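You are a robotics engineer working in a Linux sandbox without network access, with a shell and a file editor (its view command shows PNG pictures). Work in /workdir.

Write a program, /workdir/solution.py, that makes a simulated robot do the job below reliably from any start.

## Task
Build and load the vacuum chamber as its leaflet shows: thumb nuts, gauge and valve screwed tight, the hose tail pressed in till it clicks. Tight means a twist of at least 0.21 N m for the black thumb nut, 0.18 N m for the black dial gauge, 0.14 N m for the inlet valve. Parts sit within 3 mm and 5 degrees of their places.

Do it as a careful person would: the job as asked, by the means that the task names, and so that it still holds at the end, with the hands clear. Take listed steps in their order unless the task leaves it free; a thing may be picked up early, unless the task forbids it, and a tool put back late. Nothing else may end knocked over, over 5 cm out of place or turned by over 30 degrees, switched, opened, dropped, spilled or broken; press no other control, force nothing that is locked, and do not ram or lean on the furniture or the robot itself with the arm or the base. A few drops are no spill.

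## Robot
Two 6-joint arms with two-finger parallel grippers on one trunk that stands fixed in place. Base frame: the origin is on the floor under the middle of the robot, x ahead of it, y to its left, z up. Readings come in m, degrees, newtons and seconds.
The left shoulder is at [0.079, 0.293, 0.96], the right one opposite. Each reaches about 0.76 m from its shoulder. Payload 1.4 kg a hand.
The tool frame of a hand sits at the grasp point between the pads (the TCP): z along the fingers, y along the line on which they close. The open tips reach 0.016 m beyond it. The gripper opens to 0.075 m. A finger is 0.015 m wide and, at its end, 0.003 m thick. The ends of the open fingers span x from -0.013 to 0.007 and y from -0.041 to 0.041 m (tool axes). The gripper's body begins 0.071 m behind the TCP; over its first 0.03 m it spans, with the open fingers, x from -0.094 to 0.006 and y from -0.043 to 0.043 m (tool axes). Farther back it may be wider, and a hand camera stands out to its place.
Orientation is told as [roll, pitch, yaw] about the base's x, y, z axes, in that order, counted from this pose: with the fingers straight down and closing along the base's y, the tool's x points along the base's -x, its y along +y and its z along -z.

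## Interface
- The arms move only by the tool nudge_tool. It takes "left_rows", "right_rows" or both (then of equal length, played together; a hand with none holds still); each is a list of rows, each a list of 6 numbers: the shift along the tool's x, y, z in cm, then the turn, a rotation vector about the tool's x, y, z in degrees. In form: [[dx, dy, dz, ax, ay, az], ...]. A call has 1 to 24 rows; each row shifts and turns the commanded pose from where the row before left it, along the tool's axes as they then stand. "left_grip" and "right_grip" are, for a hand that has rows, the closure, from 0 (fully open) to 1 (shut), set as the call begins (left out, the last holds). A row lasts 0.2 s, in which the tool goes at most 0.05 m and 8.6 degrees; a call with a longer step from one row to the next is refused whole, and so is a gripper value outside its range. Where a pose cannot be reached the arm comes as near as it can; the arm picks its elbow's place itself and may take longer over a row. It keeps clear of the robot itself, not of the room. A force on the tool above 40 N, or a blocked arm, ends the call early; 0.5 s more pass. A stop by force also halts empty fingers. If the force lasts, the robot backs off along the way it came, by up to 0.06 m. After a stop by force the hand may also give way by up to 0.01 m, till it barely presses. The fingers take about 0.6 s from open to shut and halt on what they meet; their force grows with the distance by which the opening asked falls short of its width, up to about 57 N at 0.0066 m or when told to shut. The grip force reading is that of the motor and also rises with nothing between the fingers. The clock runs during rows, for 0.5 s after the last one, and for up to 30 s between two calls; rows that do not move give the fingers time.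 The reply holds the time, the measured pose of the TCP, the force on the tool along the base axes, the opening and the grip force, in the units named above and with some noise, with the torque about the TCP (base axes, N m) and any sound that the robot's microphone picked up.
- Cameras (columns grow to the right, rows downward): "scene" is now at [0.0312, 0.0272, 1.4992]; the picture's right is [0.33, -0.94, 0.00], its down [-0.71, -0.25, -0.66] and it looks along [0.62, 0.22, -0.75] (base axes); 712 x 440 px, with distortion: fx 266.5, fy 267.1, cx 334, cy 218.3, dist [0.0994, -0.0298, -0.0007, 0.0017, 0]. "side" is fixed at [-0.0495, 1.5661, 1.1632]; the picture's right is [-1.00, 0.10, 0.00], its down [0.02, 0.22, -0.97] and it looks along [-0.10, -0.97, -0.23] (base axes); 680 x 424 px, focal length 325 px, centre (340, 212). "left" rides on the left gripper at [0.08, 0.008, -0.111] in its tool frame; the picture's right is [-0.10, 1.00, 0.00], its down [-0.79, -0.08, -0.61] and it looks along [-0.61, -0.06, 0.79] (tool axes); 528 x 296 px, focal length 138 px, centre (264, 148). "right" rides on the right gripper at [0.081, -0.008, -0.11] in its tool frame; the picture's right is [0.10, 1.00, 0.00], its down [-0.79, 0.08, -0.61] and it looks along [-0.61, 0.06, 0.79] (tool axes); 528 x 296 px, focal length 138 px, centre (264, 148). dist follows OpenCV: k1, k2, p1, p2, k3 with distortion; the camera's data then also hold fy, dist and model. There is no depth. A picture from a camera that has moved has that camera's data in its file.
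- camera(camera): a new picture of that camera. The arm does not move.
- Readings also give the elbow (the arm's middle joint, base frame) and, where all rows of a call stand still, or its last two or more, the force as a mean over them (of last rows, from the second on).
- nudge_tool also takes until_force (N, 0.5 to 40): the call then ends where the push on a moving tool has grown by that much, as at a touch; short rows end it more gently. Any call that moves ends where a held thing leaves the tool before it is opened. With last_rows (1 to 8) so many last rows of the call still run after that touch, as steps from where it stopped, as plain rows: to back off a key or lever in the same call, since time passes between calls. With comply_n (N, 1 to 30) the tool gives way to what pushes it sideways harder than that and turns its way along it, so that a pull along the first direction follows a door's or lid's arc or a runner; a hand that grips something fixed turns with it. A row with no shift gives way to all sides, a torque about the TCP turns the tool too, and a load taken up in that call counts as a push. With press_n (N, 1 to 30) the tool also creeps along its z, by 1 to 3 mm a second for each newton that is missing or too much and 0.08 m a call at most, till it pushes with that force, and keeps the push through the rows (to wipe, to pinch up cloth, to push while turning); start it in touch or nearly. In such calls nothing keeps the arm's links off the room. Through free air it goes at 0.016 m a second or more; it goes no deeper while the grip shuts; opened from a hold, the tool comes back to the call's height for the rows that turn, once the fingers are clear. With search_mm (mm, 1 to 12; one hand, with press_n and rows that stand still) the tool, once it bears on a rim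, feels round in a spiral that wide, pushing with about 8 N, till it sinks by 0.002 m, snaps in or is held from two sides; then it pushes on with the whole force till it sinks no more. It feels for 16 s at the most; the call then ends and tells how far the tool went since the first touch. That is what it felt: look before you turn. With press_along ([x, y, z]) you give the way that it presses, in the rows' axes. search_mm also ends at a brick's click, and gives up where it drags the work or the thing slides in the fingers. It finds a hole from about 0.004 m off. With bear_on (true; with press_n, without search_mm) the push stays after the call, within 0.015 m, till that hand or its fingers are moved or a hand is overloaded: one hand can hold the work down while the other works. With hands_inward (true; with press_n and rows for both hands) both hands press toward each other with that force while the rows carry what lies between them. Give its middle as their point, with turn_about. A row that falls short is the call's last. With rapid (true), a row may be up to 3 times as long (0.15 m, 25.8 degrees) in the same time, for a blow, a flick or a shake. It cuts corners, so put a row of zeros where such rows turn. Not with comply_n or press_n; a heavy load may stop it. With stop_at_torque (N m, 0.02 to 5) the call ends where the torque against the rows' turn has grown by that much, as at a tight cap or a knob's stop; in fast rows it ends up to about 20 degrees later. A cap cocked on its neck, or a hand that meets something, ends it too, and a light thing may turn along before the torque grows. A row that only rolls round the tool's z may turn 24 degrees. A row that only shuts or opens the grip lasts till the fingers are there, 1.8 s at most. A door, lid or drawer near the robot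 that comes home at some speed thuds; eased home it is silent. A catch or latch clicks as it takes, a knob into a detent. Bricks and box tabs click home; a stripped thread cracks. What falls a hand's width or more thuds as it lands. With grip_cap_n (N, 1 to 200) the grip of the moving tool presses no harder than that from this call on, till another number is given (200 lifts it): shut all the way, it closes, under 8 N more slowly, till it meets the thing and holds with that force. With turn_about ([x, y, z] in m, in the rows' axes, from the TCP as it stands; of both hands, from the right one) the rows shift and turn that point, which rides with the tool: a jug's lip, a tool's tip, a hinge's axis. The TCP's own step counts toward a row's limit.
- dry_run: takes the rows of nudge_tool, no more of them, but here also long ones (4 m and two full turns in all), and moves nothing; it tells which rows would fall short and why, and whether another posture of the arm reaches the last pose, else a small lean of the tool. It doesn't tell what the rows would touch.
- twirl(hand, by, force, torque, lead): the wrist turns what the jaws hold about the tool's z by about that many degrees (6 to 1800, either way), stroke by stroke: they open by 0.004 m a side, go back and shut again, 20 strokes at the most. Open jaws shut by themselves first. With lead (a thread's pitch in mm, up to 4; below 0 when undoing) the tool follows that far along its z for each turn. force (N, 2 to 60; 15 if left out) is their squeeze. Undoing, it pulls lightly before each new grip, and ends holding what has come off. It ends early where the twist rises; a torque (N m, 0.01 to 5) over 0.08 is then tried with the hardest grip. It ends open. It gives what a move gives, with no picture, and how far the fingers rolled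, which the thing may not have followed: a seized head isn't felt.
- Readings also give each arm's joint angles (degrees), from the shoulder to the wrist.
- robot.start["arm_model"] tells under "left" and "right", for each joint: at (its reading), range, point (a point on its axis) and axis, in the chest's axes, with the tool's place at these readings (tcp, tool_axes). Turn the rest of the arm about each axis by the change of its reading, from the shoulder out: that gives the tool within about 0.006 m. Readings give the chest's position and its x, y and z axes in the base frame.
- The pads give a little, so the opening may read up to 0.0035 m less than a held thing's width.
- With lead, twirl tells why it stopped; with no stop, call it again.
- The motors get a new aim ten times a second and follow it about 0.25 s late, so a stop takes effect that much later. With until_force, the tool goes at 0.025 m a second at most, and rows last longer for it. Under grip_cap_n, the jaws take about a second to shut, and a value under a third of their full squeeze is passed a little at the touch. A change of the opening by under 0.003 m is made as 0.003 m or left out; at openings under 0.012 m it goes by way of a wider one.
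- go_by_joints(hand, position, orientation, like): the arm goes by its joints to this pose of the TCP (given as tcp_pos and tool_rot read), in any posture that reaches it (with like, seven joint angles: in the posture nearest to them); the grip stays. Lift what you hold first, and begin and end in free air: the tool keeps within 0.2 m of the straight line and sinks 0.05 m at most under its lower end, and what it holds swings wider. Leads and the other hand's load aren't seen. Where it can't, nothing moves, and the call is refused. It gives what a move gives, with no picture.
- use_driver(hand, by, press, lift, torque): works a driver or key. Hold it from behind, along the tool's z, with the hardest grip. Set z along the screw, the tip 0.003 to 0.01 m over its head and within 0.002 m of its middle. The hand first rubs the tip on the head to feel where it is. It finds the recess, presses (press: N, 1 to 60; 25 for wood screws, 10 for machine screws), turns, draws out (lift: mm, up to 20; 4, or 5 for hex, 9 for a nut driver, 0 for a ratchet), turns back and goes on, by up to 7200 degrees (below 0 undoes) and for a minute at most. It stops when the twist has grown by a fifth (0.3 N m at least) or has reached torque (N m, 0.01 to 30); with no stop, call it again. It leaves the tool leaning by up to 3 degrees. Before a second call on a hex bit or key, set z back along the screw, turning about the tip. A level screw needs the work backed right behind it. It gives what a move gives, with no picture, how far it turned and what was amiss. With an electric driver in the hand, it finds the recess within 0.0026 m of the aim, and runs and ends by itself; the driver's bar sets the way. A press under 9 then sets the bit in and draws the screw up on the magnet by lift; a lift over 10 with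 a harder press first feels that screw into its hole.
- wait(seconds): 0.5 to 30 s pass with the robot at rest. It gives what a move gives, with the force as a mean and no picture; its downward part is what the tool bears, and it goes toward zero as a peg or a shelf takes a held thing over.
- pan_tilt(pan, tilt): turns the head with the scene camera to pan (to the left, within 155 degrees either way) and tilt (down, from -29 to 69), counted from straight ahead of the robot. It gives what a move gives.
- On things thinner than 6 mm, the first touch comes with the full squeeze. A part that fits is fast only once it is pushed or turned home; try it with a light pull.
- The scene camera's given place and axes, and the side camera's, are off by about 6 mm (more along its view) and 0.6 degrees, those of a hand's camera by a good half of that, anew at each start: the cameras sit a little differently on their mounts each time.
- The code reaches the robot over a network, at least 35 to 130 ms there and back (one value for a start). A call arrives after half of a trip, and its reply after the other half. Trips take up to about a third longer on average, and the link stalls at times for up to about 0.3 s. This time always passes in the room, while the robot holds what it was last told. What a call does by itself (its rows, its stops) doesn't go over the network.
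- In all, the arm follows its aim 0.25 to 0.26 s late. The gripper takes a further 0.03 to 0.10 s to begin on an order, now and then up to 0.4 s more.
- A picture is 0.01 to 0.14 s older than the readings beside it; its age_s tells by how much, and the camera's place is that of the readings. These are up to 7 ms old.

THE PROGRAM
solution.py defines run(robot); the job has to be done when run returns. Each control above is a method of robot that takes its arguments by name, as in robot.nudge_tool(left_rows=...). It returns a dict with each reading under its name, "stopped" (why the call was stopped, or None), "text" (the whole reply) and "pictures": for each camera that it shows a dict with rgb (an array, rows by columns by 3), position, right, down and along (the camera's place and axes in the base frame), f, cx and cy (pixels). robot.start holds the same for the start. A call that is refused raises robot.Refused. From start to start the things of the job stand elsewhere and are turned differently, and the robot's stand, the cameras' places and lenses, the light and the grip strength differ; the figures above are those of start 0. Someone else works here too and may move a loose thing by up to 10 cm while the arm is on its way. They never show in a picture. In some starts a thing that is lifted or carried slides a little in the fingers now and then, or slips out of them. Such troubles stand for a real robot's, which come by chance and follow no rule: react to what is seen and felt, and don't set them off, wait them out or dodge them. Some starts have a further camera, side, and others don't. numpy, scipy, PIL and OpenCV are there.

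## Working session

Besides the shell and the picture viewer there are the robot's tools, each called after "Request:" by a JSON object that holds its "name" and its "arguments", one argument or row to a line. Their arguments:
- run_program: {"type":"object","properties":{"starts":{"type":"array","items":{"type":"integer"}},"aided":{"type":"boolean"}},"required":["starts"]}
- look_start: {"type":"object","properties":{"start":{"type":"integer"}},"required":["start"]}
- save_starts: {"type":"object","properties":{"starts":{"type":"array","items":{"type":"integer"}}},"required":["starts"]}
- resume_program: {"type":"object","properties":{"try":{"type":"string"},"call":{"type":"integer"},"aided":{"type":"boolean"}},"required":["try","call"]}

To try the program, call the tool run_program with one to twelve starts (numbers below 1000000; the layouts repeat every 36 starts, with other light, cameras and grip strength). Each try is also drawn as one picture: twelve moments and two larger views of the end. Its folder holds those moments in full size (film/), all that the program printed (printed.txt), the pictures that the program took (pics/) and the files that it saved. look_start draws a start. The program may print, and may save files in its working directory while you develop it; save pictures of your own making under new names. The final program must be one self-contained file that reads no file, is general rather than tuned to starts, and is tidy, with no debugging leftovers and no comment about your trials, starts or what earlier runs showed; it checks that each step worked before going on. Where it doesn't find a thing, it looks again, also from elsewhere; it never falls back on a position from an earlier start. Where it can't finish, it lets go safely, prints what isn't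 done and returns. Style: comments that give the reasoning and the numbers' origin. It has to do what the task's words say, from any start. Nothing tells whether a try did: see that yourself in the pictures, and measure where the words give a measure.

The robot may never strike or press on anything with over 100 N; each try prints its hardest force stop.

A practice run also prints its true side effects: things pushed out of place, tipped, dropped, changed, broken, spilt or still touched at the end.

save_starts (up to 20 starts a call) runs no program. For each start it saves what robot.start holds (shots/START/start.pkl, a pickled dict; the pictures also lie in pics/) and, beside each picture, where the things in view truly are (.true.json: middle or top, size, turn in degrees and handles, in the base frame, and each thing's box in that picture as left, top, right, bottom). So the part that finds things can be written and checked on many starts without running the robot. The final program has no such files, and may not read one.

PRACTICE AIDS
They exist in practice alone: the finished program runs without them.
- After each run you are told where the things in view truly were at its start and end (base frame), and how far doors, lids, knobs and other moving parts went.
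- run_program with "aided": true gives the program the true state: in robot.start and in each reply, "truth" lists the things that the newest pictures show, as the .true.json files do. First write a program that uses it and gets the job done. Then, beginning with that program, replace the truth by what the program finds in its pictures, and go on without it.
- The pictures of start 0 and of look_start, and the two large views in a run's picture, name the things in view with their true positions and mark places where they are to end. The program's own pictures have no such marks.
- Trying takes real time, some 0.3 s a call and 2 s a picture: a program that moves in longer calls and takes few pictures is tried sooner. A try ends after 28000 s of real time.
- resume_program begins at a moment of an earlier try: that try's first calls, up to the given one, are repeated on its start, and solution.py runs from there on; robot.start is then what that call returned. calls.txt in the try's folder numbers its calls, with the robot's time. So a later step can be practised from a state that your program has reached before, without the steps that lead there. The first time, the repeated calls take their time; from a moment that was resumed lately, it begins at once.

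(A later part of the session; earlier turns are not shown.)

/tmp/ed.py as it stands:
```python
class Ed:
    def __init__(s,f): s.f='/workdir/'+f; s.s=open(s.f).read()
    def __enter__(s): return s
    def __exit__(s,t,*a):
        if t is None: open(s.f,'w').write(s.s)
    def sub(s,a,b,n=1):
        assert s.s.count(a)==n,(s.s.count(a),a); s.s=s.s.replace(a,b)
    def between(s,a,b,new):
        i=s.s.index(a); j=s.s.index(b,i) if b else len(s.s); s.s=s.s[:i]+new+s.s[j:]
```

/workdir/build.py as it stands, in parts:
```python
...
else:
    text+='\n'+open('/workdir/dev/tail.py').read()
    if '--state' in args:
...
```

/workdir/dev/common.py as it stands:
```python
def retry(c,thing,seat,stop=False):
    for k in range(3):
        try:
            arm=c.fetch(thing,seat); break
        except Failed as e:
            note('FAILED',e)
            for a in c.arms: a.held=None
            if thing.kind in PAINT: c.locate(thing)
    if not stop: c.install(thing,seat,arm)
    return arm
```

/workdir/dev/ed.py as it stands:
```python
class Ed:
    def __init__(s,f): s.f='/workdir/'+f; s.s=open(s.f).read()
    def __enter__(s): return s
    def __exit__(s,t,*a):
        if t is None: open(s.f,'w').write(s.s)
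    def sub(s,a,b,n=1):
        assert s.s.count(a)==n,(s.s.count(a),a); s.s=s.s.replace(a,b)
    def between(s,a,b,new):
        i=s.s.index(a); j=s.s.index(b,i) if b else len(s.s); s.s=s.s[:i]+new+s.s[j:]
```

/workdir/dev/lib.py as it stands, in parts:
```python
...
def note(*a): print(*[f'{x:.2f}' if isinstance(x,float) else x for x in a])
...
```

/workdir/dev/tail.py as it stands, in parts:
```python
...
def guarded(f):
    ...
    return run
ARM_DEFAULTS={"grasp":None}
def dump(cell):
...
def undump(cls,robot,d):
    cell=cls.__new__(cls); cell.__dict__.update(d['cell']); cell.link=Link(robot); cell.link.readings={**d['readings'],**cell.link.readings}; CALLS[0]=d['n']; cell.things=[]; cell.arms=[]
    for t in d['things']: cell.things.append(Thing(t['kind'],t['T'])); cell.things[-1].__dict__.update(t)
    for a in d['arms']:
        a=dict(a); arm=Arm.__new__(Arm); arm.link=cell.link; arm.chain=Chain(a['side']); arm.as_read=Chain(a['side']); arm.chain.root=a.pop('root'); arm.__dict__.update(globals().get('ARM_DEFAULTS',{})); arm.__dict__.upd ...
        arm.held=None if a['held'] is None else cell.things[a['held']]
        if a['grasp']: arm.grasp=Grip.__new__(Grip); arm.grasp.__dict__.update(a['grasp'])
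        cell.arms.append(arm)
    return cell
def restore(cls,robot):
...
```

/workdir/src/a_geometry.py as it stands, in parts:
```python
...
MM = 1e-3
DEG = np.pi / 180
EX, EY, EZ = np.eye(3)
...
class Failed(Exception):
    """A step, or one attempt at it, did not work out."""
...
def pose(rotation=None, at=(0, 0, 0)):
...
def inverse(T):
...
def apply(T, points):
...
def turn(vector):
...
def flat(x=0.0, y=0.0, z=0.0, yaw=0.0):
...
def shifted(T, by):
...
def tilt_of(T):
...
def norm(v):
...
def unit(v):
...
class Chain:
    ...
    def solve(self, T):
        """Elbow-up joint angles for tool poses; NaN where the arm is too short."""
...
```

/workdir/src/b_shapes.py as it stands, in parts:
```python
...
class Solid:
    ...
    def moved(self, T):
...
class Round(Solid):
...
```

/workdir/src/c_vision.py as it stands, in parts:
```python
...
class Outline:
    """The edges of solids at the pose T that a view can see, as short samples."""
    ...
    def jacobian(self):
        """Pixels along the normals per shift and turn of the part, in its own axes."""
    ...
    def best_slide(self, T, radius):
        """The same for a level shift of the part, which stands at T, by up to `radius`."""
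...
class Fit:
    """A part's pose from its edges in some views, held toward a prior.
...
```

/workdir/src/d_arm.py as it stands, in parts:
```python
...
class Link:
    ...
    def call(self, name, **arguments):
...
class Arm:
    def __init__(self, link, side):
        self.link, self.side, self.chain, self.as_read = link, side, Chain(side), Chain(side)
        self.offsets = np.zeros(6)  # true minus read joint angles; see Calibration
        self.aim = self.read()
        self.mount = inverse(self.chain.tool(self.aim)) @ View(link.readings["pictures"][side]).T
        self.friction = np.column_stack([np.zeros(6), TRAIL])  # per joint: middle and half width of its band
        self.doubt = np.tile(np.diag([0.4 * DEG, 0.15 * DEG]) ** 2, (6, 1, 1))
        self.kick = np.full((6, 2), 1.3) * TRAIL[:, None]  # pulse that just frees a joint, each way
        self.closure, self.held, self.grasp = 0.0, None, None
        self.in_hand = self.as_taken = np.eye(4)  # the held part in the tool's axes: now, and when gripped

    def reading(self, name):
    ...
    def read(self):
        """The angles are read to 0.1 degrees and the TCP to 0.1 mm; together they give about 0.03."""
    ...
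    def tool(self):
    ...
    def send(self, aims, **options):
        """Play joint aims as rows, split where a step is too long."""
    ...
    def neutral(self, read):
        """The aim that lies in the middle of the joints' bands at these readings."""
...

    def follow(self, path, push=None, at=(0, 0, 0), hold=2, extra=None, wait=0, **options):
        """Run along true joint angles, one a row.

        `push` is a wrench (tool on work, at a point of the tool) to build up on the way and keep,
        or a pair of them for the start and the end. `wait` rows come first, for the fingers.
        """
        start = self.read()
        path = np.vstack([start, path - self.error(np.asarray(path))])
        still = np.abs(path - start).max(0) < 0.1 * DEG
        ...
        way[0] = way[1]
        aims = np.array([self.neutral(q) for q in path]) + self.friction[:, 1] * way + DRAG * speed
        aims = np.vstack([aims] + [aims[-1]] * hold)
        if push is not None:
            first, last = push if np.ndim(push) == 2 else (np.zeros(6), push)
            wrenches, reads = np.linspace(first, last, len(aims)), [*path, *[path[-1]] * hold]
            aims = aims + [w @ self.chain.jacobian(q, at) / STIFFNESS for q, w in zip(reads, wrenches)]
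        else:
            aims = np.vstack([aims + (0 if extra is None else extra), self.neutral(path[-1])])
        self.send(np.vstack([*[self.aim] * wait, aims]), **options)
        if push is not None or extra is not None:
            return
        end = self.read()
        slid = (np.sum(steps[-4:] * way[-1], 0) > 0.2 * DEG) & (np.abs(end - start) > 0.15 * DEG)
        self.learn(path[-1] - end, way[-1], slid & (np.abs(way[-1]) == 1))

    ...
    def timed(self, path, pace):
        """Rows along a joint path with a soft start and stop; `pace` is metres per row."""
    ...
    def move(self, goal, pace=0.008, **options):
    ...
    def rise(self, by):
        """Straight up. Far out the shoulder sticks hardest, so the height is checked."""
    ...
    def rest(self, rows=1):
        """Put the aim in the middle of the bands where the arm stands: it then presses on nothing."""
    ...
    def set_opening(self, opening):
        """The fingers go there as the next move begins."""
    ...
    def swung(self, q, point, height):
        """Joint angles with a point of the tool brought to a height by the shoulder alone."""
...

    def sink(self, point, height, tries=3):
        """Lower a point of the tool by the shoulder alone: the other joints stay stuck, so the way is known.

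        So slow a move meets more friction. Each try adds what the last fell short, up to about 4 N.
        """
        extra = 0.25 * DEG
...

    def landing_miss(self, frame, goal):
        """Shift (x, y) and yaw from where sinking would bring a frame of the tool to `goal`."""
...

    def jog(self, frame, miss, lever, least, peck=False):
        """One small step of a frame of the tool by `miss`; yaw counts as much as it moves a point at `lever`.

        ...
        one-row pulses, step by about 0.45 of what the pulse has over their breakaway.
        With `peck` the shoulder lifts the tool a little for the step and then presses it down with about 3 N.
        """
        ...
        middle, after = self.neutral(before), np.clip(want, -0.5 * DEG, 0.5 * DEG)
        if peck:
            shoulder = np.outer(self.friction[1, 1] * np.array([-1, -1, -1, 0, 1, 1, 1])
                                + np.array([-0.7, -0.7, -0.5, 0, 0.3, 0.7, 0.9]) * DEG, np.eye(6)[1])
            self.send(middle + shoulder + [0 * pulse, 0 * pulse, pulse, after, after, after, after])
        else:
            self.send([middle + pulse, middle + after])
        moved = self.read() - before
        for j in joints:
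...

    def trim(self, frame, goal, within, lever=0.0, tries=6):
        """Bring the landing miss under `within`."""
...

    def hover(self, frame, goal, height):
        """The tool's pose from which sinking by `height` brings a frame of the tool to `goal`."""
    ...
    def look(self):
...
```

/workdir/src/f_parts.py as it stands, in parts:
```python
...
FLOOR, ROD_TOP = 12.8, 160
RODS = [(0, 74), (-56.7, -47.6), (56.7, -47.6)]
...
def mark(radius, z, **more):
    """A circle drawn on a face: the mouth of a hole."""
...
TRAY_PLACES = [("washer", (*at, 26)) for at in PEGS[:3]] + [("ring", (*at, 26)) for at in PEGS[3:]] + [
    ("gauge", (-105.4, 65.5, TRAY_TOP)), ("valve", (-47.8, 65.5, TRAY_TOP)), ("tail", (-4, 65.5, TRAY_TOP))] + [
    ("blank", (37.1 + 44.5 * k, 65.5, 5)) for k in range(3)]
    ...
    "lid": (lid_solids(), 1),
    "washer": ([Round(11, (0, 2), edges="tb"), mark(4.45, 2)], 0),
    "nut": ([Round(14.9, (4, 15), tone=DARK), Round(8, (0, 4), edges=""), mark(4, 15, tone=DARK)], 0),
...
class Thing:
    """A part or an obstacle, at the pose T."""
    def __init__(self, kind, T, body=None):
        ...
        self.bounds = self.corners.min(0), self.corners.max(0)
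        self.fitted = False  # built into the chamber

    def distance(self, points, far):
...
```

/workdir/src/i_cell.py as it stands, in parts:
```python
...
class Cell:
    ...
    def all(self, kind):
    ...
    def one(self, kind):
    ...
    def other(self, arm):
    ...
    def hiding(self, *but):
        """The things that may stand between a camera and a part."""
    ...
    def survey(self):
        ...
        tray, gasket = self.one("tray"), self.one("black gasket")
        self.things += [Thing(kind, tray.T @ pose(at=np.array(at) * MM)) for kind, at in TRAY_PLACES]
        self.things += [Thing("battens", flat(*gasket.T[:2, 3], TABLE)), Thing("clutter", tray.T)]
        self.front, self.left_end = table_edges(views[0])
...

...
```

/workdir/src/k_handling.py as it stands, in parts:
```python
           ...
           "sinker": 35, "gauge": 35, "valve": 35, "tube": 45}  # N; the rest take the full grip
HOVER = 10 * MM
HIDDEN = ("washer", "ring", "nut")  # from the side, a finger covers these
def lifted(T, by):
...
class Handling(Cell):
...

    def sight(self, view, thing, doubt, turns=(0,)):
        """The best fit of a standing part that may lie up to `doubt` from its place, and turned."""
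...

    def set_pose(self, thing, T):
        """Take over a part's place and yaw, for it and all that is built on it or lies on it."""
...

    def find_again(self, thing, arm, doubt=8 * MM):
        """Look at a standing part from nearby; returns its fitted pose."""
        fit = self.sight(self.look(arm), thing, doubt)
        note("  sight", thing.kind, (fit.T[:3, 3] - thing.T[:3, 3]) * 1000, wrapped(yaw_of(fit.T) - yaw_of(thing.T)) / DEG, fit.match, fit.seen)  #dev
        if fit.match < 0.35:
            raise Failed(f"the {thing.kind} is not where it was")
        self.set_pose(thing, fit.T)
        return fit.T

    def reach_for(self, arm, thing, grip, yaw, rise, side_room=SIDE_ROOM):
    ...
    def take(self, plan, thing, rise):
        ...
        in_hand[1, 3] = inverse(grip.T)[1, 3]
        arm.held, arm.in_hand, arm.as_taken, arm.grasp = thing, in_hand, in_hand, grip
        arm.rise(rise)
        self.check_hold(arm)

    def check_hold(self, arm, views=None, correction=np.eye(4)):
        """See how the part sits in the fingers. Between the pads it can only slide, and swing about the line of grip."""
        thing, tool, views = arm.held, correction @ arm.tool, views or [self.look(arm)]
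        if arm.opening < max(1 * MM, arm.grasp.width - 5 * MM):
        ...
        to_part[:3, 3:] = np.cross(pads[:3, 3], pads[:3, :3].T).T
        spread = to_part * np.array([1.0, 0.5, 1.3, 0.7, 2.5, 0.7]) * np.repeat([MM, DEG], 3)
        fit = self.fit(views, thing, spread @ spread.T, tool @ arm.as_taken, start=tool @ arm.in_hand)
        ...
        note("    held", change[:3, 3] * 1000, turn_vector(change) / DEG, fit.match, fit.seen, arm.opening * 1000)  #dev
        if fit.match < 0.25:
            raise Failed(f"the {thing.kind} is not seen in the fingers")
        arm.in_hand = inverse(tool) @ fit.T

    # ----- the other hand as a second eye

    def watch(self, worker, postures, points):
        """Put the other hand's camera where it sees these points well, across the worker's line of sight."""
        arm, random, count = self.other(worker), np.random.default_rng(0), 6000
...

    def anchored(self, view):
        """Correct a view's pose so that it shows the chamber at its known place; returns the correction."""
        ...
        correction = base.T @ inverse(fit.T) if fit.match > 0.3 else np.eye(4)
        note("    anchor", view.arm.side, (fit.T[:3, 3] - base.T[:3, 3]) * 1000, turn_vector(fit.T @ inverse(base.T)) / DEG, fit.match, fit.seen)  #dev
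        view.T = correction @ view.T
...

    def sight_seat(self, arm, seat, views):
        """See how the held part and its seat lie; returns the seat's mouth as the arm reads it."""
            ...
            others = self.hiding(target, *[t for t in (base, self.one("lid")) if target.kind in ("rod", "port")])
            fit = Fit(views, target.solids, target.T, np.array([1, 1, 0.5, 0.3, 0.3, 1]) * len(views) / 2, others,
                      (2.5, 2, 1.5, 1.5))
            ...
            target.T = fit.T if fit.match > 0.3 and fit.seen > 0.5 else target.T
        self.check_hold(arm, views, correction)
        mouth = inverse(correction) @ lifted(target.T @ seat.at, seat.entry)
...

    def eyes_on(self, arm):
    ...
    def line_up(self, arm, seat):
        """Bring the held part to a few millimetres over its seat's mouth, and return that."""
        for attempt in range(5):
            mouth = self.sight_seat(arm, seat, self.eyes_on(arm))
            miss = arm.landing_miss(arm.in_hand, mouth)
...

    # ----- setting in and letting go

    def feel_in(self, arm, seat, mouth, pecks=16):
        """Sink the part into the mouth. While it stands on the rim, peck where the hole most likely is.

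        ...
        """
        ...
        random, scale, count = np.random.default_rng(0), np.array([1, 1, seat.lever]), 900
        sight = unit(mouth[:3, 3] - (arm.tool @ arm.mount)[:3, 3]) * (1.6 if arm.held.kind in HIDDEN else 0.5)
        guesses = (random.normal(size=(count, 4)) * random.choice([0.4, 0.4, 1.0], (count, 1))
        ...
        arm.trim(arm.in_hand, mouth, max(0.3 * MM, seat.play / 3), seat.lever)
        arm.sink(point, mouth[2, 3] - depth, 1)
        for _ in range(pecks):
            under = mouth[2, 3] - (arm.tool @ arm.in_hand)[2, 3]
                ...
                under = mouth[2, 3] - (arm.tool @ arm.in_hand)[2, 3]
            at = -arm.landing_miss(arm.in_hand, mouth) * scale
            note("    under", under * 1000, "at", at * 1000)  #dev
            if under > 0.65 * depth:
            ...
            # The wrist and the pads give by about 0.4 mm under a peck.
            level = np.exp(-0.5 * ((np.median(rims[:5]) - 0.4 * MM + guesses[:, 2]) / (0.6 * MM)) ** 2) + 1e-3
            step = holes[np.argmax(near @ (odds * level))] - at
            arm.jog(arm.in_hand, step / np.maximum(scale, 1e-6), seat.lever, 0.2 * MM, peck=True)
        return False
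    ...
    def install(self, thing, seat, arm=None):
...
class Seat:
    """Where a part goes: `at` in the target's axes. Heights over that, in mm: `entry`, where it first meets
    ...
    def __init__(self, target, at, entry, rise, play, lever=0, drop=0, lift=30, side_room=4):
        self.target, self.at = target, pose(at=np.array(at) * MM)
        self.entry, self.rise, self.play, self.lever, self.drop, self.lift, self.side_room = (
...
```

View /tmp/m.png

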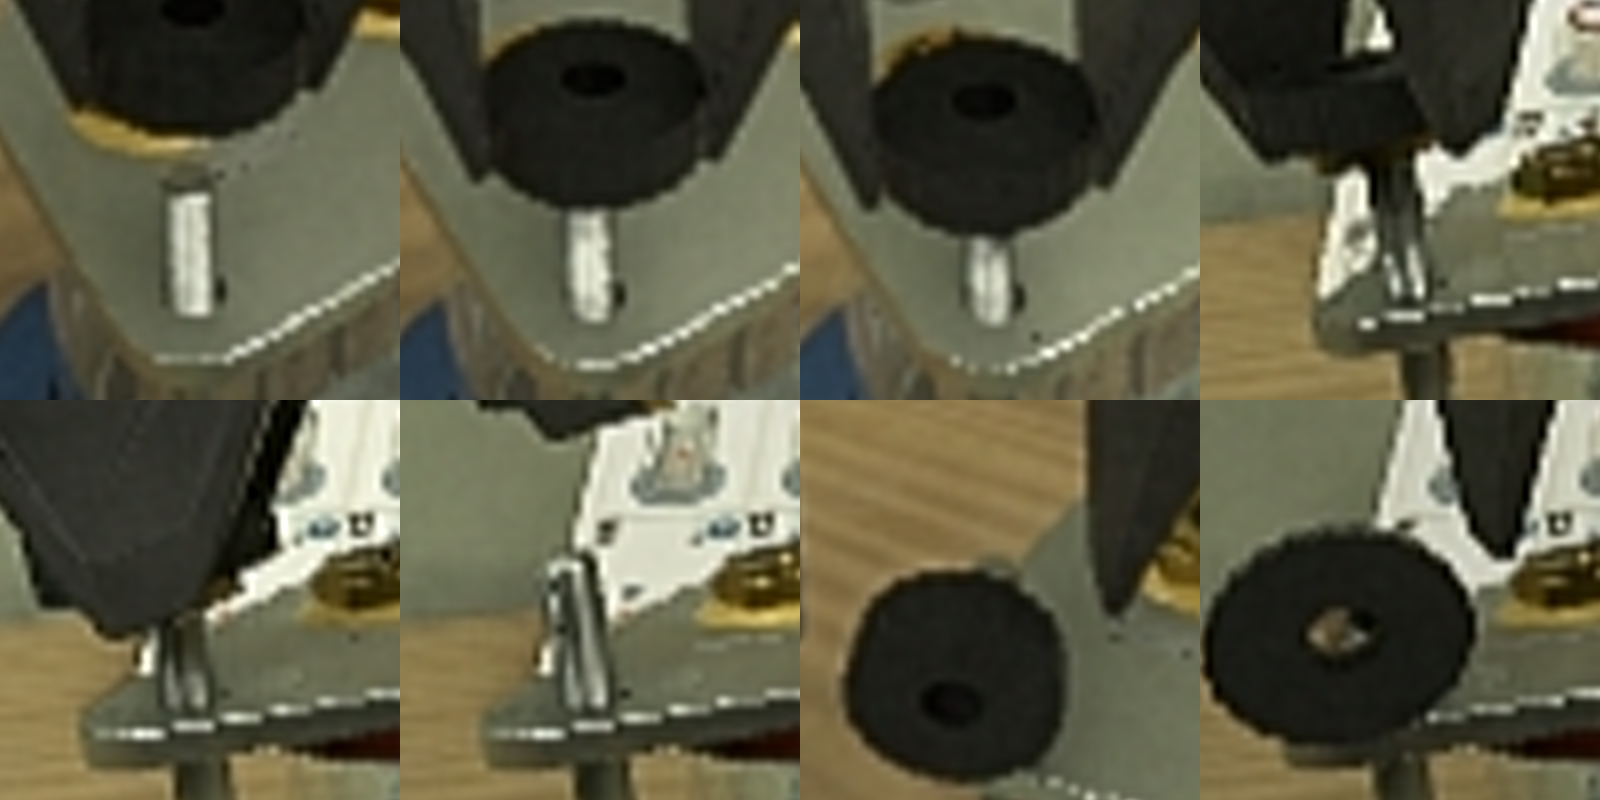

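```bash
cd /workdir && grep -n "weight=" src/*.py | head -3; python - <<'E'
exec(open('/workdir/dev/ed.py').read())
with Ed('src/f_parts.py') as e:
    e.sub('"washer": ([Round(11, (0, 2), edges="tb"), mark(4.45, 2)], 0)','"washer": ([Round(11, (0, 2), edges=""), mark(11, 2.1), mark(4.45, 2.1)], 0)')
    e.sub("        self.fitted = False  # built into the chamber\n","        self.fitted = self.on_tray = False  # built into the chamber; still in its place on the tray\n")
with Ed('src/i_cell.py') as e:
    e.sub("        self.things += [Thing(kind, tray.T @ pose(at=np.array(at) * MM)) for kind, at in TRAY_PLACES]\n",
"""        for kind, at in TRAY_PLACES:
            self.things.append(Thing(kind, tray.T @ pose(at=np.array(at) * MM)))
            self.things[-1].on_tray = True
""")
with Ed('src/d_arm.py') as e:
    e.between("        if peck:\n","        else:\n            self.send([middle + pulse",'''        if peck:
            shoulder = np.outer(self.friction[1, 1] * np.array([-1, -1, -1, 0, 1, 1, 1, 0])
                                + np.array([-0.5, -0.5, -0.4, 0, 0.2, 0.5, 0.6, 0]) * DEG, np.eye(6)[1])
            self.send(middle + shoulder + [0 * pulse, 0 * pulse, pulse, *[after] * 5])
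''')
    e.sub("    def trim(self, frame",'''    def slide(self, point, by, force):
        """Shift a point of the tool a little, by the shoulder and the wrist, while it presses with `force`."""
        q, step, joints = self.q, np.zeros(6), [1, 3, 4]
        step[joints] = np.linalg.solve(self.chain.jacobian(q, point)[:3, joints], by)
        self.follow(np.linspace(q, q + step, 7)[1:], push=[np.r_[force, 0, 0, 0]] * 2, at=point, hold=1)

    def trim(self, frame''')
with Ed('src/k_handling.py') as e:
    e.between("    def sight(self, view, thing","    def set_pose",'''    def sight(self, view, thing, doubt, turns=(0,), rise=1.2):
        """The best fit of a standing part that may lie up to `doubt` from its place, and turned."""
        trials, others = [], self.hiding(thing)
        for angle in turns:
            T = flat(*thing.T[:3, 3], angle) @ pose(thing.T[:3, :3])
            outline = Outline(view, thing.solids, T, others)
            if len(outline.at) > 5:
                shift, merit = outline.best_slide(T, doubt)
                trials.append((merit, shifted(T, shift)))
        starts = [T for _, T in sorted(trials, key=lambda trial: -trial[0])[:3]] + [thing.T]
        return max((self.fit([view], thing, (5, 5, rise, rise / 3, rise / 3, 5), T, (3, 3, 2, 1.5, 1.5))
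                    for T in starts), key=lambda fit: fit.match)

''')
    e.between("        fit = self.sight(self.look(arm), thing, doubt)\n",'        note("  sight"','''        view, correction = self.look(arm), np.eye(4)
        if thing.on_tray:  # a small part's own outline tells its distance poorly
            correction = self.anchored(view, [self.one("tray")] + [t for t in self.things if t.on_tray])
        fit = self.sight(view, thing, doubt, rise=0.1 if thing.on_tray else 1.2)
''')
    e.sub("        self.set_pose(thing, fit.T)\n        return fit.T\n","        self.set_pose(thing, fit.T)\n        return inverse(correction) @ fit.T\n")
    e.sub("arm.held, arm.in_hand, arm.as_taken, arm.grasp = thing, in_hand, in_hand, grip\n","arm.held, arm.in_hand, arm.as_taken, arm.grasp, thing.on_tray = thing, in_hand, in_hand, grip, False\n")
    e.sub("        self.check_hold(arm)\n","        self.check_hold(arm, [self.look(arm)], anew=True)\n        arm.as_taken = arm.in_hand\n")
    e.sub("def check_hold(self, arm, views=None, correction=np.eye(4)):","def check_hold(self, arm, views, correction=np.eye(4), anew=False):")
    e.sub("thing, tool, views = arm.held, correction @ arm.tool, views or [self.look(arm)]","thing, tool = arm.held, correction @ arm.tool")
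    e.sub("np.array([1.0, 0.5, 1.3, 0.7, 2.5, 0.7])","np.array([1.0, 0.5, 1.0, 0.7, 2.5 if anew else 5, 0.7])")
    e.sub('''        if fit.match < 0.25:
            raise Failed(f"the {thing.kind} is not seen in the fingers")
        arm.in_hand = inverse(tool) @ fit.T
''','''        if fit.match < 0.25:
            raise Failed(f"the {thing.kind} is not seen in the fingers")
        # Against the steel lid a single picture is faint: it has to speak clearly for a change.
        kept = self.fit(views, thing, [0.01] * 6, tool @ arm.in_hand, (1.5,))
        note("      kept", kept.match)  #dev
        if anew or len(views) > 1 or fit.match > kept.match + 0.15:
            arm.in_hand = inverse(tool) @ fit.T
''')
    e.between("    def anchored(self, view):","        note(\"    anchor\"",'''    def anchored(self, view, anchors=None):
        """Correct a view's pose so that it shows the chamber, or these things, as known; returns the correction."""
        anchors = anchors or [self.one("base")] + [lid for lid in self.all("lid") if lid.fitted]
        base = anchors[0]
        solids = [solid.moved(inverse(base.T) @ t.T) for t in anchors for solid in t.solids]
        fit = Fit([view], solids, base.T, (3, 3, 2, 0.35, 0.35, 0.6), self.hiding(*anchors), (5, 4, 3, 2, 1.5, 1.5))
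        correction = base.T @ inverse(fit.T) if fit.match > 0.3 else np.eye(4)
''')
    e.between("            fit = Fit(views, target.solids, target.T, np.array","        self.check_hold(arm, views, correction)",'''            fit = Fit(views, target.solids, seat.expected, np.array([1, 1, 0.5, 0.3, 0.3, 1]) * len(views) / 2, others,
                      (2.5, 2, 1.5, 1.5))
            note("    target", (fit.T[:3, 3] - seat.expected[:3, 3]) * 1000, fit.match, fit.seen)  #dev
            target.T = fit.T if fit.match > 0.3 and fit.seen > 0.6 else target.T
''')
    e.sub("self.target, self.at = target, pose(at=np.array(at) * MM)","self.target, self.expected, self.at = target, target.T, pose(at=np.array(at) * MM)")
    e.sub("(1.6 if arm.held.kind in HIDDEN else 0.5)","(2.0 if arm.held.kind in HIDDEN else 0.5)")
    e.sub("np.median(rims[:5]) - 0.4 * MM + guesses[:, 2]) / (0.6 * MM)","np.median(rims[:3]) - 0.3 * MM + guesses[:, 2]) / (0.5 * MM)")
    e.sub('''            note("    under", under * 1000, "at", at * 1000)  #dev''','''            note("    under", under * 1000, "at", at * 1000, ((arm.tool @ arm.in_hand) - mouth)[:2, 3] * 1000)  #dev''')
E
cat > dev/t5.py <<'E'
def trials(c,arm,seat,mouth,offs,tilt):
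    pt=arm.in_hand[:3,3]; where=lambda: ((arm.tool@arm.in_hand)[:3,3]-mouth[:3,3])*1000
    centre=(arm.tool@arm.in_hand)[:2,3]; y=unit(arm.tool[:3,1]*[1,1,0]); far=np.cross(y,EZ); rim=mouth[2,3]
    rel=lambda: np.array([far,y,EZ])@((arm.tool@arm.in_hand)[:3,3]-np.r_[centre,rim])*1000
    for dx,dy in offs:
        arm.rest(); arm.rise(rim+.008-(arm.tool@arm.in_hand)[2,3])
        m=pose(turn(-tilt*DEG*y)@mouth[:3,:3],np.r_[centre,rim]+(dx*far+dy*y)*MM)
        arm.move(arm.hover(arm.in_hand,m,.007),.004); arm.trim(arm.in_hand,m,.4*MM); arm.sink(pt,rim-.003,1); a=rel()
        arm.slide(pt,far*.005-.001*EZ,far*1.0-2*EZ); b=rel(); arm.sink(pt,rim-.007,2); d=rel()
        note('TRIAL',(dx,dy),a,b,d,'IN' if d[2]<-4.5 else 'no')
        c.check_hold(arm,[c.look(arm)])
    arm.rest(); arm.rise(rim+.012-(arm.tool@arm.in_hand)[2,3])
def tr(c,arm,kind):
    v=c.link.call('camera',camera=arm.side); p=(arm.tool@arm.in_hand)[:3,3]
    t=[t for t in v.get('truth',[]) if kind in t['name']]
    if t: t=min(t,key=lambda t:norm(np.array(t['centre'])-p)); note('   TRUTH',t['centre'],t['foot_top_z'],t['yaw'])
def _t(robot):
    c=restore(Handling,robot); l,r=c.arms; base=c.one('base')
    for t in c.things: t.on_tray=t.kind in('washer','ring','gauge','valve','tail')
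    retry(c,c.one('red gasket'),Seat(c.one('tube'),(0,0,104),6,50,1))
    retry(c,c.one('lid'),Seat(base,(0,0,131),29,45,.5,74))
    rods=lambda k:Thing('rod',base.T@pose(at=np.r_[RODS[k],ROD_TOP]*MM))
    for w,k in zip(c.all('washer'),(1,0,2)):
        seat=Seat(rods(k),(0,0,-23),23,45,.45,drop=4.5,lift=20); arm=retry(c,w,seat,True)
        if k==0:
            mouth=c.line_up(arm,seat)
            if c.feel_in(arm,seat,mouth): trials(c,arm,seat,mouth,[(-2.5,0),(-2.5,1),(-2.5,-1),(-1,1.5),(-4,-1.5)],7)
        c.install(w,seat,arm)
    nut=min(c.all('nut'),key=lambda n:norm(n.T[:2,3]-l.chain.root[:2])); seat=Seat(rods(1),(0,0,-21),21,45,.45)
    arm=retry(c,nut,seat,True); mouth=c.line_up(arm,seat); c.watch(arm,np.array([arm.q]),apply(mouth,nut.corners[::3])); o=c.other(arm)
    if not c.feel_in(arm,seat,mouth,12): return
    trials(c,arm,seat,mouth,[(-2.5,0),(-2.5,1),(-1.5,-1)],5)
    mouth=c.line_up(arm,seat)
    if not c.feel_in(arm,seat,mouth,12): return
    where=lambda: ((arm.tool@arm.in_hand)[:3,3]-mouth[:3,3])*1000
    def st(s): note(s,where(),(arm.aim-arm.read())/DEG,arm.opening*1000,arm.reading('moment'),c.link.readings['clock']); tr(c,arm,'nut')
    down=np.array([[0,0,-3,0,0,0]]*2,float); at=arm.in_hand[:3,3]
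    for d in (12,18,21): arm.move(lifted(mouth,-d*MM)@inverse(arm.in_hand),.003,push=down,at=at); st('down'); c.look(o)
    A=flat(*(arm.tool@arm.in_hand)[:3,3]); H=inverse(A)@arm.tool
    def path(a,b,dz=0):
        n=int(abs(b-a)/7)+2; return arm.chain.solve(np.array([A@flat(z=dz*k,yaw=(a+(b-a)*k)*DEG)@H for k in np.linspace(0,1,n)[1:]]))
    arm.follow(path(0,-60),push=down,at=at); st('cw'); c.look(o)
    if where()[2]>-8: return
    for k in range(14):
        A[2,3]=(arm.tool@arm.in_hand)[2,3]
        arm.rest(); arm.set_opening(.042); arm.follow(path(-60,60),wait=1); st('back')
        if k%3==0: c.look(o)
        arm.set_opening(0); arm.follow(path(60,-60,-.0005),push=down*.5,at=at,wait=4,grip_cap_n=12); st('turn')
run=guarded(_t)
E
python build.py dev/common.py dev/t5.py --state runs/023_start0/state_416.pkl
```

```text
src/b_shapes.py:23:    def __init__(self, z, at=(0, 0), frame=None, edges="tbs", tone=None, clear=False, weight=1.0):
2127 lines
```

Request:
{"name": "resume_program", "arguments": {
  "try": "023_start0",
  "call": 416,
  "aided": true
}}

```text
start 0: the program ran to its end; ended at 977 s after 167 calls; force stops 0; side effects: vc lid is still touched; picture: runs/029_start0/film.png
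truly, at the start (base frame, m): chamber base middle [0.515, 0.11, 0.82], turned -83.0 degrees; flat black gasket middle [0.462, 0.455, 0.754], turned -86.0 degrees; red rim gasket middle [0.682, 0.48, 0.745], turned -173.0 degrees; clear chamber tube middle [0.613, 0.297, 0.795], turned 98.0 degrees; white blank cradle middle [0.496, 0.261, 0.75], turned -155.0 degrees; steel sinker weight middle [0.4, 0.31, 0.752], turned -95.0 degrees; chamber lid middle [0.621, -0.1, 0.76], turned -80.0 degrees; maple pen blank middle [0.449, -0.217, 0.785], turned -82.0 degrees; maple pen blank middle [0.455, -0.261, 0.785], turned -82.0 degrees; maple pen blank middle [0.461, -0.306, 0.785], turned -82.0 degrees; wide steel washer middle [0.363, -0.077, 0.767], turned -82.0 degrees; wide steel washer middle [0.37, -0.133, 0.767], turned -82.0 degrees; wide steel washer middle [0.378, -0.188, 0.767], turned -82.0 degrees; blue sealing ring middle [0.386, -0.244, 0.767], turned -82.0 degrees; blue sealing ring middle [0.393, -0.299, 0.767], turned -82.0 degrees; black thumb nut middle [0.343, 0.351, 0.747], turned 45.0 degrees
truly, at the end (base frame, m): chamber base middle [0.436, 0.111, 0.82], turned -79.0 degrees; flat black gasket middle [0.437, 0.111, 0.755], turned -136.0 degrees; red rim gasket middle [0.435, 0.11, 0.866], turned 139.0 degrees; clear chamber tube middle [0.435, 0.111, 0.812], turned 69.0 degrees; white blank cradle middle [0.435, 0.109, 0.763], turned 101.0 degrees; steel sinker weight middle [0.434, 0.108, 0.842], turned 100.0 degrees; chamber lid middle [0.448, 0.113, 0.907], turned -79.0 degrees; maple pen blank middle [0.431, 0.133, 0.797], turned 12.0 degrees; maple pen blank middle [0.436, 0.11, 0.797], turned 11.0 degrees; maple pen blank middle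 [0.44, 0.086, 0.797], turned 13.0 degrees; wide steel washer middle [0.362, -0.077, 0.767], turned -82.0 degrees; wide steel washer middle [0.37, -0.133, 0.767], turned -82.0 degrees; wide steel washer middle [0.378, -0.188, 0.767], turned -82.0 degrees; blue sealing ring middle [0.385, -0.244, 0.767], turned -82.0 degrees; black thumb nut middle [0.343, 0.351, 0.747], turned 45.0 degrees; black thumb nut middle [0.356, 0.23, 0.747], turned -132.0 degrees
Traceback (most recent call last):
  File "solution.py", line 2041, in run
    try: f(robot)
         ~^^^^^^^
  File "solution.py", line 2099, in _t
    retry(c,c.one('lid'),Seat(base,(0,0,131),29,45,.5,74))
    ~~~~~^^^^^^^^^^^^^^^^^^^^^^^^^^^^^^^^^^^^^^^^^^^^^^^^^
  File "solution.py", line 2076, in retry
    if not stop: c.install(thing,seat,arm)
                 ~~~~~~~~~^^^^^^^^^^^^^^^^
  File "solution.py", line 1997, in install
    goal = self.set_in(arm, seat)
  File "solution.py", line 1958, in set_in
    raise Failed(f"the {arm.held.kind} does not go into its seat")
<run_path>.Failed: the lid does not go into its seat
```

```bash
cd /workdir && f=$(ls -d runs/* | tail -1)/notes.txt; grep FAILED $f | cut -c1-150; grep -v -e anchor -e CHECKP -e sight -e kept -e target -e opening -e 'at grasp' -e ' miss' -e ' held' $f | cut -c1-170 | sed -n '/PLAN washer/,$p' | head -150
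```

```text
(no output)
```

```bash
cd /workdir && f=$(ls -d runs/* | tail -1)/notes.txt; grep -v -e CHECKP -e kept $f | cut -c1-150 | sed -n '/PLAN lid/,$p' | head -62; echo; grep -v -e CHECKP -e kept runs/028_start0/notes.txt | sed -n '/PLAN lid/,/SITS/p' | grep -e under -e miss -e held -e SITS
```

```text
 450 PLAN lid right 0.87 30.00 [0. 0.]
 452   sight lid [ 2.43 -0.61  0.54] -0.00 0.94 0.82
 454   sight lid [ 0.73 -0.94  0.29] -0.10 0.99 0.79
 457   at grasp [-0.84  1.1   0.27] [-0.64  0.05  0.11]
 458   opening 26.50 57.0
 462     held [ 0.44  0.02 -0.07] [0.44 0.06 0.23] 0.91 0.72 26.50
 464   watch 3.43 False [-154.7   144.45   56.59]
 467     anchor right [2.2  3.31 3.98] [ 0.65  0.58 -0.06] 0.90 0.35
 467     held [ 0.5  -0.04 -0.92] [-0.49  3.72 -0.05] 0.86 0.73 26.50
 470     anchor right [3.22 2.62 3.82] [ 0.09  0.38 -1.5 ] 0.76 0.28
 470     anchor left [ 4.48 -1.79 -1.57] [ 0.1   0.04 -0.51] 0.74 0.15
 470     held [ 0.24  0.01 -0.76] [-0.46  4.01 -0.12] 0.42 0.82 26.50
 470     miss [ 0.1  -0.43] -1.38 askew 0.61 above 12.47
 474     anchor right [2.36 2.9  3.52] [ 0.72  0.68 -0.23] 0.90 0.32
 474     anchor left [ 4.67 -1.92 -1.57] [ 0.14 -0.01 -0.55] 0.76 0.15
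 474     held [ 0.56  0.06 -0.97] [-0.73  3.91 -0.19] 0.57 0.83 26.50
 474     miss [ 0.71 -1.81] 1.09 askew 0.20 above 11.34
 480     anchor right [2.63 2.78 4.19] [ 0.25  0.52 -0.92] 0.82 0.31
 480     anchor left [ 4.55 -1.47 -1.86] [ 0.28  0.01 -0.56] 0.74 0.14
 480     held [ 0.85  0.28 -1.06] [-0.99  3.87 -0.39] 0.51 0.83 26.50
 480     miss [0.31 0.96] -0.60 askew 0.72 above 10.02
 484     anchor right [2.48 3.31 3.79] [ 0.61  0.69 -0.08] 0.87 0.32
 484     anchor left [ 4.6 -1.6 -1.9] [ 0.31  0.04 -0.59] 0.77 0.14
 484     held [ 0.53  0.05 -0.89] [-0.8   3.89 -0.28] 0.54 0.83 26.50
 484     miss [ 1.1  -0.33] 0.84 askew 0.46 above 10.88
 488     anchor right [2.36 3.01 3.62] [ 0.75  0.65 -0.22] 0.92 0.31
 488     anchor left [ 4.63 -1.77 -1.78] [ 0.23  0.02 -0.54] 0.74 0.14
 488     held [ 0.46  0.29 -0.72] [-0.88  4.13 -0.33] 0.55 0.83 26.50
 488     miss [ 0.23 -0.93] 0.04 askew 1.08 above 11.29
 497     under -2.71 at [-1.15  0.48  0.18] [-0.96  0.68]
 498     under -6.22 at [-1.13 -0.08 -0.35] [-0.7   0.38]
 499     under -8.26 at [-0.52 -0.25  0.16] [0.04 0.34]
 500     under -11.89 at [ 0.27 -0.24  0.04] [1.05 0.59]
 501     under -19.32 at [ 0.43 -0.37  0.04] [1.62 0.86]
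 502     under -24.15 at [-0.01 -0.08  0.13] [1.4  1.39]
 503     under -30.74 at [ 0.6  -0.26  0.06] [2.26 1.47]
 504     under -38.03 at [-0.32  0.75  0.23] [1.55 2.71]
 505     under -43.15 at [0.36 0.1  0.17] [2.34 2.16]
 506     under -49.87 at [ 0.23  0.32 -0.22] [2.3  2.48]
 507     under -53.10 at [ 1.05 -0.38 -0.29] [3.15 1.8 ]
 508     under -58.04 at [-0.1  -0.34 -0.22] [2.02 1.86]
 509     under -62.24 at [-0.1   1.39  0.33] [1.99 3.56]
 510     under -69.14 at [0.85 0.55 0.05] [2.86 2.65]
 511     under -74.38 at [ 0.44 -0.03  0.11] [2.36 1.97]
 512     under -80.35 at [ 0.33 -1.17  0.02] [2.09 0.66]
 516     anchor right [2.55 3.14 3.61] [ 0.23  0.53 -0.88] 0.77 0.30
 516     anchor left [ 2.    0.05 -0.19] [ 0.09 -0.06  1.12] 0.68 0.16
 516     held [ 0.67  0.13 -1.13] [-0.68  4.11 -0.17] 0.46 0.80 26.50
 516     miss [1.34 1.71] -0.98 askew 0.70 above 17.82
 521     anchor right [1.81 3.62 3.52] [ 0.64  0.69 -0.05] 0.95 0.31
 521     anchor left [ 3.74 -1.14 -1.09] [ 0.13  0.01 -0.39] 0.78 0.14
 521     held [ 0.54  0.06 -1.23] [-0.7   4.49 -0.23] 0.54 0.83 26.50
 521     miss [-0.33 -0.65] 0.96 askew 0.56 above 11.01
 526     anchor right [1.94 3.52 3.47] [ 0.71  0.65 -0.16] 0.91 0.32
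 526     anchor left [ 4.03 -1.5  -1.28] [ 0.09 -0.11 -0.4 ] 0.80 0.13
 526     held [ 0.54  0.08 -1.02] [-0.63  4.18 -0.08] 0.55 0.84 26.50
 526     miss [ 0.01 -0.55] -0.32 askew 0.27 above 8.00
 529     anchor right [1.76 3.68 3.46] [ 0.7   0.64 -0.09] 0.92 0.32
 529     anchor left [ 4.   -1.47 -1.33] [ 0.1  -0.08 -0.44] 0.80 0.13
 529     held [ 0.5   0.05 -0.99] [-0.67  4.21 -0.09] 0.55 0.84 26.50
 529     miss [ 0.  -0.5] -0.28 askew 0.24 above 8.01
 532     anchor right [1.76 3.69 3.55] [ 0.7   0.65 -0.08] 0.91 0.32

 462     held [ 0.35 -0.21 -0.4 ] [ 0.65 -0.05  0.12] 0.90 0.72 26.60
 468     held [ 0.55 -0.25 -0.65] [0.69 0.16 0.01] 0.65 0.72 26.60
 471     held [ 0.81 -0.14 -0.81] [ 0.58  0.   -0.05] 0.54 0.83 26.60
 471     miss [ 1.82 -1.42] -0.05 askew 0.55 above 12.55
 475     held [ 0.94 -0.14 -0.93] [ 0.57 -0.03  0.05] 0.59 0.84 26.60
 475     miss [ 0.07 -0.1 ] -0.24 askew 1.09 above 10.43
 478     held [ 0.91 -0.14 -0.9 ] [ 0.6  -0.02  0.09] 0.59 0.84 26.60
 478     miss [ 0.12 -0.12] -0.30 askew 1.06 above 10.48
 481     held [ 0.81 -0.12 -0.77] [ 0.53  0.02 -0.01] 0.57 0.84 26.60
 481     miss [0.16 0.07] -0.18 askew 1.09 above 10.44
 484     held [ 0.72 -0.11 -0.7 ] [0.51 0.09 0.02] 0.58 0.84 26.60
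 484     miss [0.24 0.05] -0.21 askew 1.08 above 10.51
 489     under 6.93 at [-0.16  0.18 -0.11]
 495   SITS lid [0.38 2.23 2.1 ] [1.66 0.62 0.73] 0.56 0.76
```

```bash
cd /workdir && python - <<'E'
exec(open('/workdir/dev/ed.py').read())
with Ed('src/d_arm.py') as e:
    e.between("    def sink(self, point","    def landing_miss",'''    def sink(self, point, height, tries=4):
        """Lower a point of the tool by the shoulder alone: the other joints stay stuck, so the way is known.

        In free air, what it falls short by tells the shoulder's friction here and now. With that
        known, a last sink (tries = 0) presses with about 0.4 N for each millimetre it is kept from.
        """
        for _ in range(max(tries, 1)):
            start = self.q
            end = self.swung(start, point, height)
            if end[1] - start[1] < 0.12 * DEG:
                return
            self.follow(self.timed(np.linspace(start, end, 5), 0.004), learn=False)
            if tries:
                self.friction[1, 0] += 0.85 * np.clip(end[1] - self.q[1], -DEG, DEG)
                note("      sank", (end[1] - start[1]) / DEG, (end[1] - self.q[1]) / DEG, self.friction[1] / DEG)  #dev

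''')
    e.sub("hold=2, extra=None, wait=0, **options):","hold=2, wait=0, learn=True, **options):")
    e.sub("aims = np.vstack([aims + (0 if extra is None else extra), self.neutral(path[-1])])","aims = np.vstack([aims, self.neutral(path[-1])])")
    e.sub("        if push is not None or extra is not None:\n","        if push is not None or not learn:\n")
    e.sub("least, peck=False):","least, peck_to=None):")
    e.sub("With `peck` the shoulder lifts the tool a little for the step and then presses it down with about 3 N.","With `peck_to` the shoulder lifts the tool a little for the step and then lets it down toward that height.")
    e.between("        if peck:\n","        else:\n            self.send([middle + pulse",'''        if peck_to:
            down = self.swung(self.q + want, frame[:3, 3], peck_to)[1] - self.q[1]
            shoulder = (self.friction[1, 1] * np.array([-1, -1, -1, 0, 1, 1, 1, 1, 0])
                        + np.r_[np.array([-0.5, -0.5, -0.4, 0]) * DEG, down * np.array([0.3, 0.7, 1, 1, 0.5])])
            self.send(middle + np.outer(shoulder, np.eye(6)[1]) + [0 * pulse, 0 * pulse, pulse, *[after] * 6])
''')
    e.sub("        self.closure, self.held, self.grasp = 0.0, None, None\n","        self.closure, self.held, self.grasp = 0.0, None, None\n        self.corrections = {}  # by kind of anchor: the last one that its camera needed\n")
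with Ed('src/k_handling.py') as e:
    e.between("        fit = Fit([view], solids, base.T, (3, 3, 2","        note(\"    anchor\"",'''        start, others, fits = inverse(view.arm.corrections.get(base.kind, np.eye(4))) @ base.T, self.hiding(*anchors), []
        for reaches in ((5, 4, 3, 2, 1.5, 1.5), (3, 2, 1.5, 1.5)):
            fits.append(Fit([view], solids, base.T, (3, 3, 3, 0.5, 0.5, 0.5), others, reaches, start))
            start = pose(base.T[:3, :3], fits[0].T[:3, 3])  # the shiny rods can hold a fit at a wrong turn
        fit = max(fits, key=lambda fit: fit.match)
        correction = view.arm.corrections[base.kind] = base.T @ inverse(fit.T) if fit.match > 0.3 else np.eye(4)
''')
    e.between("        for attempt in range(5):\n            mouth = self.sight_seat","    # ----- setting in",'''        sunk = False
        for _ in range(6):
            mouth = self.sight_seat(arm, seat, self.eyes_on(arm))
            miss = arm.landing_miss(arm.in_hand, mouth)
            above = (arm.tool @ arm.in_hand)[2, 3] - mouth[2, 3]
            landed = arm.chain.tool(arm.swung(arm.q, arm.in_hand[:3, 3], mouth[2, 3])) @ arm.in_hand
            askew = tilt_of(inverse(mouth) @ landed)
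            note("    miss", miss[:2] * 1000, miss[2] / DEG, "askew", askew / DEG, "above", above * 1000)  #dev
            if norm(miss[:2]) > 6 * MM or abs(miss[2]) > 3 * DEG or askew > 2.5 * DEG or above < 0.5 * MM:
                arm.move(arm.hover(arm.in_hand, mouth, HOVER), 0.004)
            elif sunk and norm(miss * [1, 1, seat.lever]) < 2 * MM:
                break
            arm.trim(arm.in_hand, mouth, 0.7 * MM, seat.lever)
            arm.sink(arm.in_hand[:3, 3], mouth[2, 3] + 4.5 * MM)
            sunk = True
        return mouth

''')
    e.sub("HOVER = 10 * MM","HOVER = 13 * MM")
    e.between("        arm.sink(point, mouth[2, 3] - depth, 1)\n","            at = -arm.landing_miss",'''        arm.sink(point, mouth[2, 3] - 5 * MM, 0)
        for _ in range(pecks):
            for _ in range(3):
                under = mouth[2, 3] - (arm.tool @ arm.in_hand)[2, 3]
                rim = np.median(rims) if rims else 0.3 * MM
                if under < rim - (0.7 * MM if rims else 2 * MM):  # it has not come down that far
                    arm.friction[1, 0] += 0.3 * DEG
                elif under < rim + 1 * MM or under > 0.65 * depth:
                    break
                arm.sink(point, mouth[2, 3] - depth - 2 * MM, 0)
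            under = mouth[2, 3] - (arm.tool @ arm.in_hand)[2, 3]
''')
    e.sub("0.2 * MM, peck=True)","0.2 * MM, mouth[2, 3] - under - 4.5 * MM)")
with Ed('dev/t5.py') as e:
    e.sub("arm.sink(pt,rim-.003,1)","arm.sink(pt,rim+.003); arm.sink(pt,rim-.004,0)"); e.sub("arm.sink(pt,rim-.007,2)","arm.sink(pt,rim-.009,0)"); e.sub("arm.hover(arm.in_hand,m,.007)","arm.hover(arm.in_hand,m,.011)")
with Ed('dev/tail.py') as e: e.sub('ARM_DEFAULTS={"grasp":None}','ARM_DEFAULTS={"grasp":None,"corrections":{}}'); e.sub("arm.__dict__.update(globals().get('ARM_DEFAULTS',{}))","arm.__dict__.update(copy.deepcopy(ARM_DEFAULTS))")
E
python build.py dev/common.py dev/t5.py --state runs/023_start0/state_416.pkl
```

```text
2142 lines
```

Request:
{"name": "resume_program", "arguments": {
  "try": "023_start0",
  "call": 416,
  "aided": true
}}

```text
start 0: the program ran to its end; ended at 1198 s after 289 calls; force stops 0; side effects: vc nut0 is still touched; picture: runs/030_start0/film.png
truly, at the start (base frame, m): chamber base middle [0.515, 0.11, 0.82], turned -83.0 degrees; flat black gasket middle [0.462, 0.455, 0.754], turned -86.0 degrees; red rim gasket middle [0.682, 0.48, 0.745], turned -173.0 degrees; clear chamber tube middle [0.613, 0.297, 0.795], turned 98.0 degrees; white blank cradle middle [0.496, 0.261, 0.75], turned -155.0 degrees; steel sinker weight middle [0.4, 0.31, 0.752], turned -95.0 degrees; chamber lid middle [0.621, -0.1, 0.76], turned -80.0 degrees; maple pen blank middle [0.449, -0.217, 0.785], turned -82.0 degrees; maple pen blank middle [0.455, -0.261, 0.785], turned -82.0 degrees; maple pen blank middle [0.461, -0.306, 0.785], turned -82.0 degrees; wide steel washer middle [0.363, -0.077, 0.767], turned -82.0 degrees; wide steel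 washer middle [0.37, -0.133, 0.767], turned -82.0 degrees; wide steel washer middle [0.378, -0.188, 0.767], turned -82.0 degrees; blue sealing ring middle [0.386, -0.244, 0.767], turned -82.0 degrees; blue sealing ring middle [0.393, -0.299, 0.767], turned -82.0 degrees; black thumb nut middle [0.343, 0.351, 0.747], turned 45.0 degrees
truly, at the end (base frame, m): chamber base middle [0.436, 0.111, 0.82], turned -79.0 degrees; flat black gasket middle [0.437, 0.111, 0.755], turned -136.0 degrees; red rim gasket middle [0.434, 0.111, 0.866], turned 139.0 degrees; clear chamber tube middle [0.435, 0.111, 0.812], turned 68.0 degrees; white blank cradle middle [0.435, 0.11, 0.763], turned 101.0 degrees; steel sinker weight middle [0.434, 0.108, 0.842], turned 100.0 degrees; chamber lid middle [0.448, 0.112, 0.879], turned -79.0 degrees; maple pen blank middle [0.431, 0.133, 0.797], turned 12.0 degrees; maple pen blank middle [0.436, 0.11, 0.797], turned 11.0 degrees; maple pen blank middle [0.44, 0.086, 0.797], turned 13.0 degrees; wide steel washer middle [0.379, 0.157, 0.878], turned -40.0 degrees; wide steel washer middle [0.4, 0.046, 0.878], turned -56.0 degrees; blue sealing ring middle [0.385, -0.243, 0.767], turned -82.0 degrees; blue sealing ring middle [0.393, -0.299, 0.767], turned -82.0 degrees; black thumb nut middle [0.377, 0.158, 0.908], turned 17.0 degrees; black thumb nut middle [0.356, 0.23, 0.747], turned -132.0 degrees
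```

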